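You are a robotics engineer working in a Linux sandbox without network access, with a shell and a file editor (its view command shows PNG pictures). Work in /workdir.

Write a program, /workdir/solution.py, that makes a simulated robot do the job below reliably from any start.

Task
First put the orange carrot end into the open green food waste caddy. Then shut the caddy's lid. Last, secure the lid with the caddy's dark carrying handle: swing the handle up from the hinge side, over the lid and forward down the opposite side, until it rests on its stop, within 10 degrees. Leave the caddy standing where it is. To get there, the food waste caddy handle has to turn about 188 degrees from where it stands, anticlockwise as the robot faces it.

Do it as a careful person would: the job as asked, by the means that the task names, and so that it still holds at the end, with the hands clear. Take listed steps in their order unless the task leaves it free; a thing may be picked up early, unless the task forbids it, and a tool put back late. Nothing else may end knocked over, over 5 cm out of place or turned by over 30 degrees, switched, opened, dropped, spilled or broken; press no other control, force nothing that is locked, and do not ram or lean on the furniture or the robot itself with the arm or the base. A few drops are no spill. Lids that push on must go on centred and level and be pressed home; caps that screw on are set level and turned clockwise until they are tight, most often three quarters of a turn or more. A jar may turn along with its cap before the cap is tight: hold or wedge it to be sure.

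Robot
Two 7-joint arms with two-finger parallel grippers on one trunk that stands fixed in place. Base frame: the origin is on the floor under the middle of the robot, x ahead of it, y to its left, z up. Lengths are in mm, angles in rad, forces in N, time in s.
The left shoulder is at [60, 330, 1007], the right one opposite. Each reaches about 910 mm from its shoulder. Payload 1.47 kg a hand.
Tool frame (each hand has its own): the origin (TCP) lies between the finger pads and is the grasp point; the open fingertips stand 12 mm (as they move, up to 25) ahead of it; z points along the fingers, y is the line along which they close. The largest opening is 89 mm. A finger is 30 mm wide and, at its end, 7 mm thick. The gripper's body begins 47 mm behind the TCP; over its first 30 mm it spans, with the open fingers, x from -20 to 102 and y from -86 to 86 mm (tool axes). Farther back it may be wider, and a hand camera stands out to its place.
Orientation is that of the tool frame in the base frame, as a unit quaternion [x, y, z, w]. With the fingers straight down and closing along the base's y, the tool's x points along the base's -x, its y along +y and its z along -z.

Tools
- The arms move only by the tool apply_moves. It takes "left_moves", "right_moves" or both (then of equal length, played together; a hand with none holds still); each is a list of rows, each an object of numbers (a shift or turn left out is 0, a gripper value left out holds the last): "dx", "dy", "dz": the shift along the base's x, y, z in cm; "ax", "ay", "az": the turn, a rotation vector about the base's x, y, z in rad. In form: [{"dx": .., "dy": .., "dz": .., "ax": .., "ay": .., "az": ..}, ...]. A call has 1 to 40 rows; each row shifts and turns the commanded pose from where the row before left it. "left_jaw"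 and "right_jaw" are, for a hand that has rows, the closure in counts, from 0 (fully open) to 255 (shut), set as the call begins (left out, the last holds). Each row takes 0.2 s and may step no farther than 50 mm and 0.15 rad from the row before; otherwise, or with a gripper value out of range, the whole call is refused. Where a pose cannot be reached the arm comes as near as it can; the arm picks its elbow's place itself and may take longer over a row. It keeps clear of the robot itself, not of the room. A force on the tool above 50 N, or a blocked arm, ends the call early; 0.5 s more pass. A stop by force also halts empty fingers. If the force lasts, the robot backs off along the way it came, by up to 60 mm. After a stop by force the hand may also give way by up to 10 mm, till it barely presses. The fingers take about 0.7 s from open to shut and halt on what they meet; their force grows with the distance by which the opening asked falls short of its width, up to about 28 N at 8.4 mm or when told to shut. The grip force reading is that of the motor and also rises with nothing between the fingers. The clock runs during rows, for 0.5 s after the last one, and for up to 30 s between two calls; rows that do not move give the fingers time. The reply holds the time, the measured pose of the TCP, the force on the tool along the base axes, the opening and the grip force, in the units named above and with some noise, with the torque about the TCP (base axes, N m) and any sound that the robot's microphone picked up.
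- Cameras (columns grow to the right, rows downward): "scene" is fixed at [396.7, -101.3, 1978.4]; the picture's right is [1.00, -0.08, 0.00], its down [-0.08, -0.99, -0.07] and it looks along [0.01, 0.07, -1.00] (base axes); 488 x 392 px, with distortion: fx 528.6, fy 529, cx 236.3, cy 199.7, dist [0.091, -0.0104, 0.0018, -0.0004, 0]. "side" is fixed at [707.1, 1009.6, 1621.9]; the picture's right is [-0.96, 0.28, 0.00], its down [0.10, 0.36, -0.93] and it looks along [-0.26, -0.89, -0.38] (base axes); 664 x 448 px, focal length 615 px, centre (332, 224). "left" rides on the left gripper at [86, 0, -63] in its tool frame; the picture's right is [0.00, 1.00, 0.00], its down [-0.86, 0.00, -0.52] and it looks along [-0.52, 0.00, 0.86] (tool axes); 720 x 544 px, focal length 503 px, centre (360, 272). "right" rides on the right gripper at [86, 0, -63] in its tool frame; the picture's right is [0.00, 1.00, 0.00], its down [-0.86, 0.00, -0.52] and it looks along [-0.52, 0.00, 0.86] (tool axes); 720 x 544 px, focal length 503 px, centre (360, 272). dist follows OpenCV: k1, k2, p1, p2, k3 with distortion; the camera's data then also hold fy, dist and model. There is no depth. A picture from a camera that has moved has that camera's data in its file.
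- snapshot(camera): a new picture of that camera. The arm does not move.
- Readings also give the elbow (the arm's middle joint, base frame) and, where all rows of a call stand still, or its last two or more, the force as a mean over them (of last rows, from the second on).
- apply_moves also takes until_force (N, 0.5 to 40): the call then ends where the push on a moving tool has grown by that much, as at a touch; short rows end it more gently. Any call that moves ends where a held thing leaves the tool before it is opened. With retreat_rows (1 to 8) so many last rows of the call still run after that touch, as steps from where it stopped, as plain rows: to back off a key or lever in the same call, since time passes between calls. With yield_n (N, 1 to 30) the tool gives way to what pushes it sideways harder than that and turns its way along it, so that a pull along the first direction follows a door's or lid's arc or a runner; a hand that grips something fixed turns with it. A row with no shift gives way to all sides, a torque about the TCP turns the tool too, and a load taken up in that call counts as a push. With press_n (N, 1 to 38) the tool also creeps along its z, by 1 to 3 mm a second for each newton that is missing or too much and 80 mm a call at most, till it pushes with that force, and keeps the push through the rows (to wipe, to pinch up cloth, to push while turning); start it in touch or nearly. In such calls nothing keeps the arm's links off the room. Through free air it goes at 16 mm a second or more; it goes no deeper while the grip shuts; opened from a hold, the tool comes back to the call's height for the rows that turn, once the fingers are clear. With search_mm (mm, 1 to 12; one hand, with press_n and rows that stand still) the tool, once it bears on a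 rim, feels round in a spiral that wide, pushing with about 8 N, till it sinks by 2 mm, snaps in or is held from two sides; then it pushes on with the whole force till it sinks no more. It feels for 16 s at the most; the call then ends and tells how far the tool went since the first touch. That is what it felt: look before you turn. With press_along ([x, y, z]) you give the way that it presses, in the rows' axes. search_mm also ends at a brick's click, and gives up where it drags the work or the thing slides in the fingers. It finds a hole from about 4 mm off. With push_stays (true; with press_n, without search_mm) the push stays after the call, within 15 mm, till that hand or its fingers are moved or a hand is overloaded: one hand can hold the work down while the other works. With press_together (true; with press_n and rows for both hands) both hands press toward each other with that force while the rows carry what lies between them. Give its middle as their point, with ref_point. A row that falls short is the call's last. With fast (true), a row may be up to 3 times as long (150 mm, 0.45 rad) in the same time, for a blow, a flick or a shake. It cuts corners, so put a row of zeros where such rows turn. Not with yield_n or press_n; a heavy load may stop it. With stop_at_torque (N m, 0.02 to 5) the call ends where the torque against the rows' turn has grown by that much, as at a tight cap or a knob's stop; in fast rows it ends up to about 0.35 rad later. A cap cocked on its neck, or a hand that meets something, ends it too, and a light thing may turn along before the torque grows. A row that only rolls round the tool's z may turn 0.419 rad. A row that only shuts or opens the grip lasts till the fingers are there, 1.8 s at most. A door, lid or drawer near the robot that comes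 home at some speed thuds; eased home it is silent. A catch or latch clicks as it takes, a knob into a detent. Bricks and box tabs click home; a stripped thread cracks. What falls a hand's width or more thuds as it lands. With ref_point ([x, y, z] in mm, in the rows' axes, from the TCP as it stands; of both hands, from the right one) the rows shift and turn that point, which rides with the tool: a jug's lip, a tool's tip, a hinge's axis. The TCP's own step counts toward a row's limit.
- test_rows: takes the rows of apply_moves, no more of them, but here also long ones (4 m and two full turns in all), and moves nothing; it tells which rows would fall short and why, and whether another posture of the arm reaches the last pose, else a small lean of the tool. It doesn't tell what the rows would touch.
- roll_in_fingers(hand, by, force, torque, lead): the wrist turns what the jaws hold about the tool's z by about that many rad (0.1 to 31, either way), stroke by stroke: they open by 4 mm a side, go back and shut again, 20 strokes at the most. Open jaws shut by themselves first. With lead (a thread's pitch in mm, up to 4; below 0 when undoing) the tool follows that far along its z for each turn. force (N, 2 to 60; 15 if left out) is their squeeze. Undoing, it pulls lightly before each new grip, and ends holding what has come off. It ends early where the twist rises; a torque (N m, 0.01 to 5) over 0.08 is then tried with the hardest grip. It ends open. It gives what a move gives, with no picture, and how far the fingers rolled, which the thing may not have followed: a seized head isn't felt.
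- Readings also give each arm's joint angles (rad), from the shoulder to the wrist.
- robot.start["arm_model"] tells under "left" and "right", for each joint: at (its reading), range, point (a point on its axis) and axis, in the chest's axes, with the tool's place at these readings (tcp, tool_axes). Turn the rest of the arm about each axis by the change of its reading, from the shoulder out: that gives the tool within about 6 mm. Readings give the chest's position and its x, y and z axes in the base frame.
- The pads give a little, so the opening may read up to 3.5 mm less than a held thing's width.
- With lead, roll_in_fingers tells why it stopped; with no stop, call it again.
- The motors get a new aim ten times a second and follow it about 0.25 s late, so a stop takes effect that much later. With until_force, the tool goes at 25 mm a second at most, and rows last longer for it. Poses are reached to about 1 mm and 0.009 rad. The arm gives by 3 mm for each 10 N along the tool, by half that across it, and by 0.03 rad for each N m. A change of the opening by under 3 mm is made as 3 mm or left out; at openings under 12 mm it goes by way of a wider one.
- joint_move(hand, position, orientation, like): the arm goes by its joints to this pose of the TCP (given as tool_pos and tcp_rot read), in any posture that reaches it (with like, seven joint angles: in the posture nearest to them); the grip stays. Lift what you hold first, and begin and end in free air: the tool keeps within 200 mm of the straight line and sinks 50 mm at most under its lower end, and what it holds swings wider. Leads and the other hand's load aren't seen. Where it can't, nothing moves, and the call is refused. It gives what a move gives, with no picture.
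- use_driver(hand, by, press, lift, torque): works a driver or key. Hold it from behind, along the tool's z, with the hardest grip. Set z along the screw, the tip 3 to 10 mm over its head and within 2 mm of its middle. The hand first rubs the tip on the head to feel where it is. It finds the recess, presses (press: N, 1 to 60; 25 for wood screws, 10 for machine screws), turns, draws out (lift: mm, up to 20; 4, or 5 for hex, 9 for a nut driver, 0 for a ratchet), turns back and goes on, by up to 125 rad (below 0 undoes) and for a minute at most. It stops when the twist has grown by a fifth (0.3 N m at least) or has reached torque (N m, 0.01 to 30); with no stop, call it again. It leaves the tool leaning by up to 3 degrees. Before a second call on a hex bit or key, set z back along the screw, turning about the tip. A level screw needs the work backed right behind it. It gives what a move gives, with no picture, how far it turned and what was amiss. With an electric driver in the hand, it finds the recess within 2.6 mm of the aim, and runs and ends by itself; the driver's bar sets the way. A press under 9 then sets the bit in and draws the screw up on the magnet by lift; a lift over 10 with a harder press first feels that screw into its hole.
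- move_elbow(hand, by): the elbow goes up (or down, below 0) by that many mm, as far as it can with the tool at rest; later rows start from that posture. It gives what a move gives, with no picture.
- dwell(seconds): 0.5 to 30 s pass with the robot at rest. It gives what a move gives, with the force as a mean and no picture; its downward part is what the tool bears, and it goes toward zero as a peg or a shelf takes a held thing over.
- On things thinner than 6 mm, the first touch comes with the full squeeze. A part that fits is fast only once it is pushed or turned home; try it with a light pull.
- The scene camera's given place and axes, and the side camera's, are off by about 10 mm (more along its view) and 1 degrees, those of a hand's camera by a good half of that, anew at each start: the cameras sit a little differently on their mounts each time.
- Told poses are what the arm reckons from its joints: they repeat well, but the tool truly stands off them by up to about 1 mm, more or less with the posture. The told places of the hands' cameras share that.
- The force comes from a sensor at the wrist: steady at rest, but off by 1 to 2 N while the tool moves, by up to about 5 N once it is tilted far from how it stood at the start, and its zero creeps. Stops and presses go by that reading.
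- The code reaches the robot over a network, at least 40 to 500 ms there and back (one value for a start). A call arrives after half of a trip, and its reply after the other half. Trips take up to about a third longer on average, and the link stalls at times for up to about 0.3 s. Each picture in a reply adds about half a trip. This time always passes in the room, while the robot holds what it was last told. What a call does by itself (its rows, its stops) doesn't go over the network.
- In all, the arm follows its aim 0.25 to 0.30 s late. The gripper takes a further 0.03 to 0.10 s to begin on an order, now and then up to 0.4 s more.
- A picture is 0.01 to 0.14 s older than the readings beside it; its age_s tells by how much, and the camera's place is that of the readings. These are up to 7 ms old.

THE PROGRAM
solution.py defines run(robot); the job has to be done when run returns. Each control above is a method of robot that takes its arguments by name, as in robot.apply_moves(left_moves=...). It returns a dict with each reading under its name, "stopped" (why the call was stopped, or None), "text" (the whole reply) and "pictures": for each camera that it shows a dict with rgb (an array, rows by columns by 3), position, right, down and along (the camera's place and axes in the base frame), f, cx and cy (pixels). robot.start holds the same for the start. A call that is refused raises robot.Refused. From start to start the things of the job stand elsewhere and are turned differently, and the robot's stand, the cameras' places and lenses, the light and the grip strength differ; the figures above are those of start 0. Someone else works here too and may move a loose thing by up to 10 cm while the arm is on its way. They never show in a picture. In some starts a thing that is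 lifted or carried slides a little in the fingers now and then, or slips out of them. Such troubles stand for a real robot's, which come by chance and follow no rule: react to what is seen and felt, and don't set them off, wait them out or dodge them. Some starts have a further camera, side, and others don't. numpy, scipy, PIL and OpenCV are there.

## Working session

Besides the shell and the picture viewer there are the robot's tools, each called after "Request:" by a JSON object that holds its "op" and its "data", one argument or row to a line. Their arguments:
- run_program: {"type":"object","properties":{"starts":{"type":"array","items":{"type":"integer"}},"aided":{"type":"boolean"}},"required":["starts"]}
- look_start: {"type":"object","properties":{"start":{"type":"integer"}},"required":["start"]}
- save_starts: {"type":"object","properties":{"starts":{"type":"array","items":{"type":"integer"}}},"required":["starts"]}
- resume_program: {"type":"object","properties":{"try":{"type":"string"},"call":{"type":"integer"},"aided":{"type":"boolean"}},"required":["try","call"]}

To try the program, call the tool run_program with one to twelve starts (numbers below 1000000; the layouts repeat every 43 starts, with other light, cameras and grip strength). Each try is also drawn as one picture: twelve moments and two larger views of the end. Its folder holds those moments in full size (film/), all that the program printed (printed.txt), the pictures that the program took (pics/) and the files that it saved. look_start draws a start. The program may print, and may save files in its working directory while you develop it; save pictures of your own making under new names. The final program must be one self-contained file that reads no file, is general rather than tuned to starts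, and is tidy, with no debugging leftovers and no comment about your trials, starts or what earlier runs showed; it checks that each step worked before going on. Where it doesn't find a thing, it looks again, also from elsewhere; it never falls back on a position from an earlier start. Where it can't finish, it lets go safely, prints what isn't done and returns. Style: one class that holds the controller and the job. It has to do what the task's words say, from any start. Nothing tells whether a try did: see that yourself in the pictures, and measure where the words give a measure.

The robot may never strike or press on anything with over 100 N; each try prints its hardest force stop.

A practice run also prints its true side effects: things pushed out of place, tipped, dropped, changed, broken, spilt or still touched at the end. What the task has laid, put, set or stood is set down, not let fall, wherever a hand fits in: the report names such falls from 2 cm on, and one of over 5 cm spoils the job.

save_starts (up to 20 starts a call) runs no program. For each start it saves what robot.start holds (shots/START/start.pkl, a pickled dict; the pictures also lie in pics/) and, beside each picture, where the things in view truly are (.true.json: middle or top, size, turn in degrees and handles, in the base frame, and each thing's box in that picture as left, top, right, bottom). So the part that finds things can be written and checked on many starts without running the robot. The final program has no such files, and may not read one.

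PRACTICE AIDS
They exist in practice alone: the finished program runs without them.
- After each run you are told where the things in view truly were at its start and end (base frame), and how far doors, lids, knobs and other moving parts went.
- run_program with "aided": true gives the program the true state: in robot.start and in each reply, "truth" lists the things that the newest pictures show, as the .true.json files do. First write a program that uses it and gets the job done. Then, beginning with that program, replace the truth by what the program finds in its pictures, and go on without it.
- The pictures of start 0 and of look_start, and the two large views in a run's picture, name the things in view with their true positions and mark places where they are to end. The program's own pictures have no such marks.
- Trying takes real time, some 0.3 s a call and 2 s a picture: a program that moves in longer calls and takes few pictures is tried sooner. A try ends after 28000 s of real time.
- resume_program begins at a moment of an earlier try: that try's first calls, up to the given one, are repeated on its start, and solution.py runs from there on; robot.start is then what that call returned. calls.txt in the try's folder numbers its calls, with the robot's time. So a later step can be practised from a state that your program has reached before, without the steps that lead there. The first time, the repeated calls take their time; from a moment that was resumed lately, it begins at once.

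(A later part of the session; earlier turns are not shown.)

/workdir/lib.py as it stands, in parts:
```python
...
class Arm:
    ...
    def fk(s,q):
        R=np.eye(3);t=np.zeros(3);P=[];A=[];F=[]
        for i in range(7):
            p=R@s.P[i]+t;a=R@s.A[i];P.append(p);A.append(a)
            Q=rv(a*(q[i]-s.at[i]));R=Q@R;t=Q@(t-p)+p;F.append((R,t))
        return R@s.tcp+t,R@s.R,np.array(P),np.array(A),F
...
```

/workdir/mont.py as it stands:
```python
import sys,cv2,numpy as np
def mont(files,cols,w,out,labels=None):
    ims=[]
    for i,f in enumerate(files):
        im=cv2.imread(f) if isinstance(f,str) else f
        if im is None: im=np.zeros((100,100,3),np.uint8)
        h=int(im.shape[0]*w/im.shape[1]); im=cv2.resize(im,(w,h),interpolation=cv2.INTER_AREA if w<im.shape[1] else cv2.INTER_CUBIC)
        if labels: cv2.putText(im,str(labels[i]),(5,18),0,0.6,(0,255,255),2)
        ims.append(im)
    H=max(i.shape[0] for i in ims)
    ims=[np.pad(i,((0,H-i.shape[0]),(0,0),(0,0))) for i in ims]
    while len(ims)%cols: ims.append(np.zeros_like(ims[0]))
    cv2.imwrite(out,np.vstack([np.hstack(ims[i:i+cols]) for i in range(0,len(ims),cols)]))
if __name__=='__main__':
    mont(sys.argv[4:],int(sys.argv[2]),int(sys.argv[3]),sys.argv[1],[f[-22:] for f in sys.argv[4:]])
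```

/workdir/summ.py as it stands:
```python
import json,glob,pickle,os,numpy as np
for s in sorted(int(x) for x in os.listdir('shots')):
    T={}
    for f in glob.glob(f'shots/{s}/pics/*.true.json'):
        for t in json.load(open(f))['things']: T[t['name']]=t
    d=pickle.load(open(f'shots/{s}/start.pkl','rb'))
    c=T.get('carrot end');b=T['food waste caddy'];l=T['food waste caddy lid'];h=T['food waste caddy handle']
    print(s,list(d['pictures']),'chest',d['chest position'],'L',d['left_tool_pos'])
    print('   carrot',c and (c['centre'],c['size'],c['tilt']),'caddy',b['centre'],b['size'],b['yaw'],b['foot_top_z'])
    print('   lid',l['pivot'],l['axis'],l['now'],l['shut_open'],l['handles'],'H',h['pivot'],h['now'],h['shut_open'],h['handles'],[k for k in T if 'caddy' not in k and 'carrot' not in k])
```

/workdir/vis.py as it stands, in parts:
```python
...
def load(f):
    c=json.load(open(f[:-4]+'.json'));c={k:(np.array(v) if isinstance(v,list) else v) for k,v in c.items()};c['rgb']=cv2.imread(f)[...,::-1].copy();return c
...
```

```bash
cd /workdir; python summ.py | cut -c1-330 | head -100
```

```text
0 ['scene', 'right', 'left', 'side'] chest [0.0, 0.0, 1006.7] L [327.1, 330.2, 1229.7]
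   carrot ([496.0, 112.0, 912.0], [33.0, 33.0, 24.0], 0) caddy [499.0, -57.0, 994.0] [216.0, 190.0, 188.0] 161.0 [900.0, 1088.0]
   lid [468.0, -147.0, 1089.0] [0.95, -0.32, 0.0] 108.0 [0.0, 108.0] [[448.0, -208.0, 1275.0]] H [499.0, -57.0, 1060.0] -94.0 [-94.0, 94.0] [[458.0, -177.0, 1051.0]] ['spray bottle trigger']
1 ['scene', 'right', 'left', 'side'] chest [-0.2, -0.0, 1006.9] L [327.1, 330.3, 1229.5]
   carrot ([604.0, 198.0, 912.0], [33.0, 33.0, 24.0], 0) caddy [460.0, -58.0, 994.0] [216.0, 190.0, 188.0] -107.0 [900.0, 1088.0]
   lid [551.0, -86.0, 1089.0] [0.29, 0.96, 0.0] 108.0 [0.0, 108.0] [[612.0, -104.0, 1275.0]] H [460.0, -58.0, 1060.0] -94.0 [-94.0, 94.0] [[581.0, -95.0, 1051.0]] ['spray bottle trigger', 'limescale spray trigger', 'spray bottle', 'limescale spray']
2 ['scene', 'right', 'left', 'side'] chest [-0.1, -0.0, 1007.1] L [327.3, 330.8, 1229.0]
   carrot ([774.0, 325.0, 912.0], [33.0, 33.0, 24.0], 0) caddy [523.0, 36.0, 994.0] [216.0, 190.0, 188.0] 22.0 [900.0, 1088.0]
   lid [487.0, 124.0, 1089.0] [-0.93, -0.38, 0.0] 108.0 [0.0, 108.0] [[462.0, 184.0, 1275.0]] H [523.0, 36.0, 1060.0] -94.0 [-94.0, 94.0] [[474.0, 153.0, 1051.0]] ['spray bottle trigger', 'limescale spray trigger', 'spray bottle', 'limescale spray']
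3 ['scene', 'right', 'left', 'side'] chest [0.1, 0.1, 1007.2] L [327.0, 330.2, 1229.9]
   carrot ([800.0, 366.0, 912.0], [33.0, 33.0, 24.0], 0) caddy [548.0, 36.0, 994.0] [216.0, 190.0, 188.0] -57.0 [900.0, 1088.0]
   lid [628.0, 88.0, 1089.0] [-0.55, 0.84, 0.0] 108.0 [0.0, 108.0] [[681.0, 123.0, 1275.0]] H [548.0, 36.0, 1060.0] -94.0 [-94.0, 94.0] [[654.0, 105.0, 1051.0]] ['spray bottle trigger', 'limescale spray trigger', 'spray bottle', 'limescale spray']
4 ['scene', 'right', 'left', 'side'] chest [0.0, -0.1, 1006.9] L [327.2, 330.3, 1229.2]
   carrot ([713.0, 317.0, 912.0], [33.0, 33.0, 24.0], 0) caddy [439.0, -102.0, 994.0] [216.0, 190.0, 188.0] -150.0 [900.0, 1088.0]
   lid [487.0, -184.0, 1089.0] [0.87, 0.5, 0.0] 108.0 [0.0, 108.0] [[519.0, -240.0, 1275.0]] H [439.0, -102.0, 1060.0] -94.0 [-94.0, 94.0] [[502.0, -212.0, 1051.0]] ['spray bottle trigger', 'limescale spray trigger', 'spray bottle', 'limescale spray']
5 ['scene', 'right', 'left', 'side'] chest [-0.1, -0.0, 1007.1] L [252.2, 198.7, 1385.5]
   carrot ([862.0, 295.0, 912.0], [33.0, 33.0, 24.0], 0) caddy [585.0, 83.0, 994.0] [216.0, 190.0, 188.0] -96.0 [900.0, 1088.0]
   lid [679.0, 72.0, 1089.0] [0.11, 0.99, 0.0] 108.0 [0.0, 108.0] [[743.0, 65.0, 1275.0]] H [585.0, 83.0, 1060.0] -94.0 [-94.0, 94.0] [[711.0, 69.0, 1051.0]] ['spray bottle trigger', 'limescale spray trigger', 'spray bottle', 'limescale spray']
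6 ['scene', 'right', 'left', 'side'] chest [-0.0, -0.0, 1006.9] L [327.2, 330.9, 1229.7]
   carrot ([911.0, 315.0, 912.0], [33.0, 33.0, 24.0], 0) caddy [684.0, 113.0, 994.0] [216.0, 190.0, 188.0] 121.0 [900.0, 1088.0]
   lid [603.0, 64.0, 1089.0] [0.52, -0.86, 0.0] 108.0 [0.0, 108.0] [[548.0, 31.0, 1275.0]] H [684.0, 113.0, 1060.0] -94.0 [-94.0, 94.0] [[576.0, 48.0, 1051.0]] ['spray bottle trigger', 'limescale spray trigger', 'spray bottle', 'limescale spray']
7 ['scene', 'right', 'left', 'side'] chest [0.3, -0.0, 1007.0] L [327.1, 329.8, 1229.2]
   carrot ([792.0, 317.0, 912.0], [33.0, 33.0, 24.0], 0) caddy [614.0, -4.0, 994.0] [216.0, 190.0, 188.0] 55.0 [900.0, 1088.0]
   lid [536.0, 51.0, 1089.0] [-0.58, -0.82, 0.0] 108.0 [0.0, 108.0] [[484.0, 88.0, 1275.0]] H [614.0, -4.0, 1060.0] -94.0 [-94.0, 94.0] [[510.0, 69.0, 1051.0]] ['spray bottle trigger', 'limescale spray trigger', 'spray bottle', 'limescale spray']
8 ['scene', 'right', 'left', 'side'] chest [-0.1, 0.0, 1007.0] L [433.6, 329.5, 1230.2]
   carrot ([538.0, 153.0, 912.0], [33.0, 33.0, 24.0], 0) caddy [585.0, -109.0, 994.0] [216.0, 190.0, 188.0] -87.0 [900.0, 1088.0]
   lid [680.0, -104.0, 1089.0] [-0.05, 1.0, 0.0] 108.0 [0.0, 108.0] [[744.0, -101.0, 1275.0]] H [585.0, -109.0, 1060.0] -94.0 [-94.0, 94.0] [[712.0, -103.0, 1051.0]] []
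9 ['scene', 'right', 'left', 'side'] chest [0.0, 0.1, 1006.8] L [326.8, 330.1, 1229.8]
   carrot ([701.0, 193.0, 912.0], [33.0, 33.0, 24.0], 0) caddy [467.0, -38.0, 994.0] [216.0, 190.0, 188.0] -38.0 [900.0, 1088.0]
   lid [525.0, 37.0, 1089.0] [-0.79, 0.62, 0.0] 108.0 [0.0, 108.0] [[565.0, 87.0, 1275.0]] H [467.0, -38.0, 1060.0] -94.0 [-94.0, 94.0] [[545.0, 62.0, 1051.0]] ['spray bottle trigger', 'limescale spray trigger', 'spray bottle', 'limescale spray']
10 ['scene', 'right', 'left', 'side'] chest [-0.1, 0.2, 1007.0] L [433.7, 329.8, 1229.7]
   carrot ([695.0, 305.0, 912.0], [33.0, 33.0, 24.0], 0) caddy [447.0, -112.0, 994.0] [216.0, 190.0, 188.0] -134.0 [900.0, 1088.0]
   lid [515.0, -178.0, 1089.0] [0.7, 0.71, 0.0] 108.0 [0.0, 108.0] [[561.0, -223.0, 1275.0]] H [447.0, -112.0, 1060.0] -94.0 [-94.0, 94.0] [[537.0, -200.0, 1051.0]] ['spray bottle trigger', 'limescale spray trigger', 'spray bottle', 'limescale spray']
11 ['scene', 'right', 'left', 'side'] chest [0.1, -0.0, 1006.9] L [327.0, 329.9, 1229.0]
   carrot ([643.0, 115.0, 912.0], [33.0, 33.0, 24.0], 0) caddy [438.0, -37.0, 994.0] [216.0, 190.0, 188.0] -143.0 [900.0, 1088.0]
   lid [495.0, -113.0, 1089.0] [0.8, 0.6, 0.0] 108.0 [0.0, 108.0] [[534.0, -164.0, 1275.0]] H [438.0, -37.0, 1060.0] -94.0 [-94.0, 94.0] [[514.0, -138.0, 1051.0]] ['spray bottle trigger', 'limescale spray trigger', 'spray bottle', 'limescale spray']
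12 ['scene', 'right', 'left', 'side'] chest [0.0, -0.1, 1007.1] L [327.0, 330.3, 1229.8]
   carrot ([646.0, 270.0, 912.0], [33.0, 33.0, 24.0], 0) caddy [513.0, 11.0, 994.0] [216.0, 190.0, 188.0] 161.0 [900.0, 1088.0]
   lid [482.0, -78.0, 1089.0] [0.94, -0.33, 0.0] 108.0 [0.0, 108.0] [[461.0, -139.0, 1275.0]] H [513.0, 11.0, 1060.0] -94.0 [-94.0, 94.0] [[472.0, -108.0, 1051.0]] ['spray bottle trigger', 'limescale spray trigger', 'spray bottle', 'limescale spray']
13 ['scene', 'right', 'left', 'side'] chest [0.1, -0.0, 1006.9] L [327.0, 329.9, 1230.1]
   carrot ([685.0, 207.0, 912.0], [33.0, 33.0, 24.0], 0) caddy [588.0, 54.0, 994.0] [216.0, 190.0, 188.0] -41.0 [900.0, 1088.0]
   lid [651.0, 126.0, 1089.0] [-0.75, 0.66, 0.0] 108.0 [0.0, 108.0] [[693.0, 174.0, 1275.0]] H [588.0, 54.0, 1060.0] -94.0 [-94.0, 94.0] [[672.0, 149.0, 1051.0]] ['spray bottle trigger', 'limescale spray trigger', 'spray bottle', 'limescale spray']
14 ['scene', 'right', 'left', 'side'] chest [-0.0, 0.1, 1006.9] L [327.1, 330.2, 1230.1]
   carrot ([760.0, 380.0, 912.0], [33.0, 33.0, 24.0], 0) caddy [537.0, 32.0, 994.0] [216.0, 190.0, 188.0] 50.0 [900.0, 1088.0]
   lid [464.0, 93.0, 1089.0] [-0.64, -0.77, 0.0] 108.0 [0.0, 108.0] [[415.0, 134.0, 1275.0]] H [537.0, 32.0, 1060.0] -94.0 [-94.0, 94.0] [[440.0, 113.0, 1051.0]] ['spray bottle trigger', 'limescale spray trigger', 'spray bottle', 'limescale spray']
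15 ['scene', 'right', 'left', 'side'] chest [-0.0, 0.0, 1006.9] L [434.0, 330.3, 1229.9]
   carrot ([741.0, 110.0, 912.0], [33.0, 33.0, 24.0], 0) caddy [627.0, -71.0, 994.0] [216.0, 190.0, 188.0] 93.0 [900.0, 1088.0]
   lid [532.0, -76.0, 1089.0] [0.05, -1.0, 0.0] 108.0 [0.0, 108.0] [[468.0, -79.0, 1275.0]] H [627.0, -71.0, 1060.0] -94.0 [-94.0, 94.0] [[500.0, -78.0, 1051.0]] []
16 ['scene', 'right', 'left', 'side'] chest [-0.1, -0.0, 1007.0] L [326.9, 329.5, 1229.8]
   carrot ([744.0, 113.0, 912.0], [33.0, 33.0, 24.0], 0) caddy [576.0, 71.0, 994.0] [216.0, 190.0, 188.0] 144.0 [900.0, 1088.0]
   lid [520.0, -6.0, 1089.0] [0.81, -0.59, 0.0] 108.0 [0.0, 108.0] [[482.0, -58.0, 1275.0]] H [576.0, 71.0, 1060.0] -94.0 [-94.0, 94.0] [[501.0, -32.0, 1051.0]] ['spray bottle trigger', 'limescale spray trigger', 'spray bottle', 'limescale spray']
17 ['scene', 'right', 'left', 'side'] chest [-0.1, 0.1, 1007.0] L [327.3, 330.1, 1229.2]
   carrot ([537.0, 216.0, 912.0], [33.0, 33.0, 24.0], 0) caddy [611.0, -122.0, 994.0] [216.0, 190.0, 188.0] 129.0 [900.0, 1088.0]
   lid [538.0, -183.0, 1089.0] [0.64, -0.77, 0.0] 108.0 [0.0, 108.0] [[488.0, -223.0, 1275.0]] H [611.0, -122.0, 1060.0] -94.0 [-94.0, 94.0] [[513.0, -203.0, 1051.0]] []
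18 ['scene', 'right', 'left', 'side'] chest [0.1, -0.0, 1006.9] L [327.3, 330.0, 1229.0]
   carrot ([466.0, 217.0, 912.0], [33.0, 33.0, 24.0], 0) caddy [548.0, -227.0, 994.0] [216.0, 190.0, 188.0] -101.0 [900.0, 1088.0]
   lid [641.0, -245.0, 1089.0] [0.19, 0.98, 0.0] 108.0 [0.0, 108.0] [[705.0, -257.0, 1275.0]] H [548.0, -227.0, 1060.0] -94.0 [-94.0, 94.0] [[672.0, -251.0, 1051.0]] []
19 ['scene', 'right', 'left', 'side'] chest [0.2, 0.0, 1006.8] L [326.9, 329.6, 1229.4]
   carrot ([585.0, 163.0, 912.0], [33.0, 33.0, 24.0], 0) caddy [624.0, -182.0, 994.0] [216.0, 190.0, 188.0] 94.0 [900.0, 1088.0]
   lid [529.0, -189.0, 1089.0] [0.07, -1.0, 0.0] 108.0 [0.0, 108.0] [[465.0, -194.0, 1275.0]] H [624.0, -182.0, 1060.0] -94.0 [-94.0, 94.0] [[498.0, -192.0, 1051.0]] []
20 ['scene', 'right', 'left', 'side'] chest [-0.1, -0.1, 1007.1] L [433.4, 329.8, 1229.6]
   carrot ([636.0, 233.0, 912.0], [33.0, 33.0, 24.0], 0) caddy [710.0, -124.0, 994.0] [216.0, 190.0, 188.0] 129.0 [900.0, 1088.0]
   lid [636.0, -184.0, 1089.0] [0.63, -0.77, 0.0] 108.0 [0.0, 108.0] [[587.0, -225.0, 1275.0]] H [710.0, -124.0, 1060.0] -94.0 [-94.0, 94.0] [[612.0, -204.0, 1051.0]] []
21 ['scene', 'right', 'left', 'side'] chest [-0.0, 0.2, 1007.1] L [327.1, 330.2, 1229.2]
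   carrot ([658.0, 214.0, 912.0], [33.0, 33.0, 24.0], 0) caddy [452.0, -59.0, 994.0] [216.0, 190.0, 188.0] -167.0 [900.0, 1088.0]
   lid [473.0, -151.0, 1089.0] [0.98, 0.22, 0.0] 108.0 [0.0, 108.0] [[487.0, -214.0, 1275.0]] H [452.0, -59.0, 1060.0] -94.0 [-94.0, 94.0] [[480.0, -182.0, 1051.0]] ['spray bottle trigger', 'spray bottle', 'limescale spray trigger', 'limescale spray']
22 ['scene', 'right', 'left', 'side'] chest [-0.1, 0.2, 1006.8] L [433.9, 330.9, 1229.0]
   carrot ([706.0, 116.0, 912.0], [33.0, 33.0, 24.0], 0) caddy [612.0, -51.0, 994.0] [216.0, 190.0, 188.0] -109.0 [900.0, 1088.0]
   lid [702.0, -81.0, 1089.0] [0.32, 0.95, 0.0] 108.0 [0.0, 108.0] [[763.0, -102.0, 1275.0]] H [612.0, -51.0, 1060.0] -94.0 [-94.0, 94.0] [[732.0, -92.0, 1051.0]] []
23 ['scene', 'right', 'left', 'side'] chest [0.1, 0.0, 1007.1] L [434.3, 329.7, 1229.9]
   carrot ([604.0, 209.0, 912.0], [33.0, 33.0, 24.0], 0) caddy [631.0, -192.0, 994.0] [216.0, 190.0, 188.0] 104.0 [900.0, 1088.0]
   lid [539.0, -215.0, 1089.0] [0.24, -0.97, 0.0] 108.0 [0.0, 108.0] [[476.0, -231.0, 1275.0]] H [631.0, -192.0, 1060.0] -94.0 [-94.0, 94.0] [[508.0, -223.0, 1051.0]] []
24 ['scene', 'right', 'left', 'side'] chest [0.0, -0.0, 1006.9] L [327.2, 329.9, 1229.1]
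   carrot ([643.0, 195.0, 912.0], [33.0, 33.0, 24.0], 0) caddy [549.0, -64.0, 994.0] [216.0, 190.0, 188.0] -144.0 [900.0, 1088.0]
   lid [605.0, -141.0, 1089.0] [0.81, 0.58, 0.0] 108.0 [0.0, 108.0] [[642.0, -194.0, 1275.0]] H [549.0, -64.0, 1060.0] -94.0 [-94.0, 94.0] [[623.0, -167.0, 1051.0]] ['spray bottle trigger', 'limescale spray trigger', 'spray bottle', 'limescale spray']
25 ['scene', 'right', 'left', 'side'] chest [0.0, 0.1, 1007.1] L [327.0, 330.5, 1229.6]
   carrot ([713.0, 264.0, 912.0], [33.0, 33.0, 24.0], 0) caddy [501.0, 23.0, 994.0] [216.0, 190.0, 188.0] -50.0 [900.0, 1088.0]
   lid [574.0, 85.0, 1089.0] [-0.65, 0.76, 0.0] 108.0 [0.0, 108.0] [[623.0, 126.0, 1275.0]] H [501.0, 23.0, 1060.0] -94.0 [-94.0, 94.0] [[598.0, 105.0, 1051.0]] ['spray bottle trigger', 'limescale spray trigger', 'spray bottle', 'limescale spray']
26 ['scene', 'right', 'left', 'side'] chest [-0.0, -0.2, 1006.9] L [433.9, 330.5, 1228.9]
   carrot ([844.0, 371.0, 912.0], [33.0, 33.0, 24.0], 0) caddy [583.0, 2.0, 994.0] [216.0, 190.0, 188.0] -47.0 [900.0, 1088.0]
   lid [653.0, 67.0, 1089.0] [-0.68, 0.73, 0.0] 108.0 [0.0, 108.0] [[700.0, 111.0, 1275.0]] H [583.0, 2.0, 1060.0] -94.0 [-94.0, 94.0] [[676.0, 88.0, 1051.0]] ['spray bottle trigger', 'spray bottle', 'limescale spray']
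27 ['scene', 'right', 'left', 'side'] chest [-0.1, 0.2, 1007.1] L [327.2, 330.0, 1230.1]
   carrot ([881.0, 328.0, 912.0], [33.0, 33.0, 24.0], 0) caddy [585.0, 8.0, 994.0] [216.0, 190.0, 188.0] 54.0 [900.0, 1088.0]
   lid [508.0, 64.0, 1089.0] [-0.59, -0.81, 0.0] 108.0 [0.0, 108.0] [[456.0, 102.0, 1275.0]] H [585.0, 8.0, 1060.0] -94.0 [-94.0, 94.0] [[482.0, 82.0, 1051.0]] ['spray bottle trigger', 'limescale spray trigger', 'spray bottle', 'limescale spray']
28 ['scene', 'right', 'left', 'side'] chest [0.1, -0.1, 1007.1] L [327.4, 330.1, 1229.7]
   carrot ([533.0, 305.0, 912.0], [33.0, 33.0, 24.0], 0) caddy [613.0, -73.0, 994.0] [216.0, 190.0, 188.0] 152.0 [900.0, 1088.0]
   lid [569.0, -157.0, 1089.0] [0.89, -0.46, 0.0] 108.0 [0.0, 108.0] [[539.0, -214.0, 1275.0]] H [613.0, -73.0, 1060.0] -94.0 [-94.0, 94.0] [[554.0, -185.0, 1051.0]] []
29 ['scene', 'right', 'left', 'side'] chest [-0.1, 0.1, 1007.0] L [327.0, 329.6, 1229.5]
   carrot ([718.0, 216.0, 912.0], [33.0, 33.0, 24.0], 0) caddy [565.0, 73.0, 994.0] [216.0, 190.0, 188.0] 172.0 [900.0, 1088.0]
   lid [552.0, -21.0, 1089.0] [0.99, -0.14, 0.0] 108.0 [0.0, 108.0] [[543.0, -85.0, 1275.0]] H [565.0, 73.0, 1060.0] -94.0 [-94.0, 94.0] [[548.0, -53.0, 1051.0]] ['spray bottle trigger', 'limescale spray trigger', 'spray bottle', 'limescale spray']
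```

View /workdir/start0/pics/000_side.png

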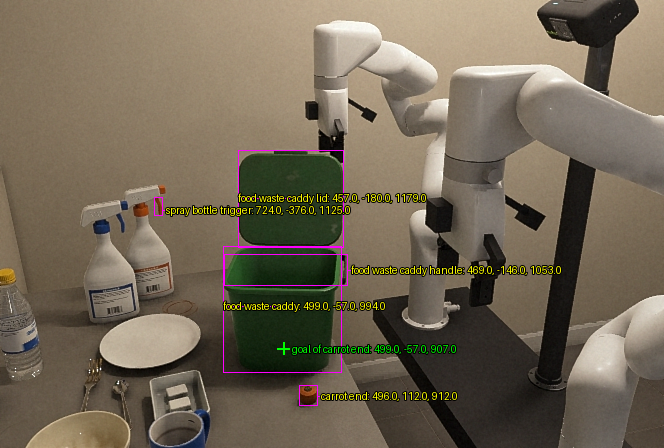

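View /workdir/start0/pics/000_scene.png

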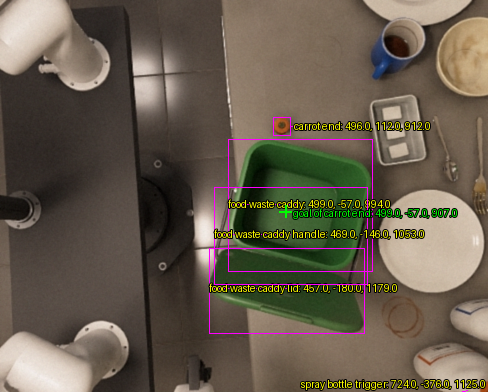

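```bash
cd /workdir; cat > t.py <<'E'
from lib import *
d=pickle.load(open('shots/0/start.pkl','rb'))
for h in('left','right'):
    a=Arm(d,h)
    p,R,P,A,F=a.fk(np.zeros(7));print(h,p,'\n',R,'\n',np.c_[P,A])
    for q in ([.5,-.9,0,.8,0,1.7,0],[-.5,-.9,0,.8,0,1.7,0],[0.4,-.8,0,1.1,0,1.9,0],[0.5,-.7,0,1.,0,1.5,0]):
        p,R,P,A,F=a.fk(np.array(q));print(q,p,R[:,2],R[:,0],P[3],P[5])
print(d['arm_model']['left'].keys(), d['arm_model'].keys(), d.keys())
print({k:v for k,v in d['pictures']['scene'].items() if k!='rgb'})
print({k:v for k,v in d['pictures']['left'].items() if k!='rgb'})
E
python t.py; python - <<'E'
import sys;sys.path.insert(0,'/workdir')
from mont import mont
mont([f'/workdir/shots/{s}/pics/000_scene.png' for s in range(30)],6,330,'/workdir/view/a.png',list(range(30)))
E
```

```text
left [ -40.998  330.079 1889.045] 
 [[-1. -0. -0.]
 [ 0. -1. -0.]
 [-0. -0.  1.]] 
 [[  60.     330.    1006.7      0.       0.      -1.   ]
 [  60.     330.    1006.7      0.       1.       0.   ]
 [  60.017  329.941 1299.727    0.       0.      -1.   ]
 [ 112.517  329.991 1299.734    0.       1.      -0.   ]
 [  35.008  330.038 1642.259    0.      -0.      -1.   ]
 [  35.008  330.038 1642.259    0.       1.       0.   ]
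 [ -40.988  330.039 1739.245    0.       0.      -1.   ]]
[0.5, -0.9, 0, 0.8, 0, 1.7, 0] [   7.986  358.508 1631.835] [ 0.877 -0.479 -0.029] [ 0.026 -0.014  1.   ] [-112.792  424.399 1229.991] [-210.457  477.815 1563.067]
[-0.5, -0.9, 0, 0.8, 0, 1.7, 0] [   7.908  301.634 1631.835] [ 0.877  0.479 -0.029] [0.026 0.014 1.   ] [-112.794  235.604 1229.991] [-210.511  182.283 1563.067]
[0.4, -0.8, 0, 1.1, 0, 1.9, 0] [ 150.116  291.977 1514.882] [ 0.745 -0.315 -0.588] [ 0.542 -0.229  0.809] [ -99.915  397.612 1248.533] [ -74.866  387.074 1598.665]
[0.5, -0.7, 0, 1.0, 0, 1.5, 0] [ 179.53   264.782 1632.738] [ 0.855 -0.467 -0.227] [ 0.199 -0.109  0.974] [ -70.418  401.247 1264.658] [ -46.546  388.262 1614.79 ]
right [ -41.126 -329.848 1889.049] 
 [[-1.  0.  0.]
 [-0. -1.  0.]
 [ 0.  0.  1.]] 
 [[  60.    -330.    1006.7      0.       0.       1.   ]
 [  60.    -330.    1006.7     -0.       1.       0.   ]
 [  60.007 -329.976 1299.702   -0.       0.       1.   ]
 [ 112.458 -329.982 1299.703    0.       1.       0.   ]
 [  34.88  -330.007 1642.253   -0.       0.       1.   ]
 [  34.88  -330.007 1642.253   -0.       1.      -0.   ]
 [ -41.15  -329.938 1739.249    0.       0.       1.   ]]
[0.5, -0.9, 0, 0.8, 0, 1.7, 0] [   7.836 -358.385 1631.787] [ 0.877  0.479 -0.029] [0.026 0.014 1.   ] [-112.801 -424.408 1229.926] [-210.528 -477.857 1563.019]
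[-0.5, -0.9, 0, 0.8, 0, 1.7, 0] [   7.931 -301.442 1631.787] [ 0.877 -0.479 -0.029] [ 0.026 -0.014  1.   ] [-112.806 -235.602 1229.926] [-210.585 -182.247 1563.019]
[0.4, -0.8, 0, 1.1, 0, 1.9, 0] [ 149.982 -291.834 1514.856] [ 0.745  0.315 -0.589] [0.542 0.229 0.808] [ -99.931 -397.621 1248.468] [ -74.936 -387.106 1598.645]
[0.5, -0.7, 0, 1.0, 0, 1.5, 0] [ 179.377 -264.653 1632.718] [ 0.855  0.467 -0.227] [0.199 0.109 0.974] [ -70.439 -401.26  1264.595] [ -46.62  -388.3   1614.772]
dict_keys(['at', 'range', 'point', 'axis', 'slides', 'tcp', 'tool_axes']) dict_keys(['left', 'right']) dict_keys(['stopped', 'text', 'clock', 'left_tool_pos', 'left_tcp_rot', 'left_ft_force', 'left_moment', 'left_grip_width', 'left_finger_force', 'left_joint angles', 'left_elbow', 'right_tool_pos', 'right_tcp_rot', 'right_ft_force', 'right_moment', 'right_grip_width', 'right_finger_force', 'right_joint angles', 'right_elbow', 'chest position', 'chest axes', 'pictures', 'arm_model'])
{'position': array([ 396.7, -101.3, 1978.4]), 'right': array([ 0.997, -0.076,  0.   ]), 'down': array([-0.076, -0.995, -0.07 ]), 'along': array([ 0.005,  0.07 , -0.998]), 'f': 528.6, 'cx': 236.3, 'cy': 199.7, 'fy': 529.0, 'dist': array([ 0.091, -0.01 ,  0.002, -0.   ,  0.   ]), 'model': 'radial', 'age_s': 0.022}
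{'position': array([ 241.1,  330.7, 1293. ]), 'right': array([ 0.   ,  1.   , -0.001]), 'down': array([0.857, 0.001, 0.515]), 'along': array([ 0.515, -0.001, -0.857]), 'f': 503.1, 'cx': 360.0, 'cy': 272.0, 'age_s': 0.039}
```

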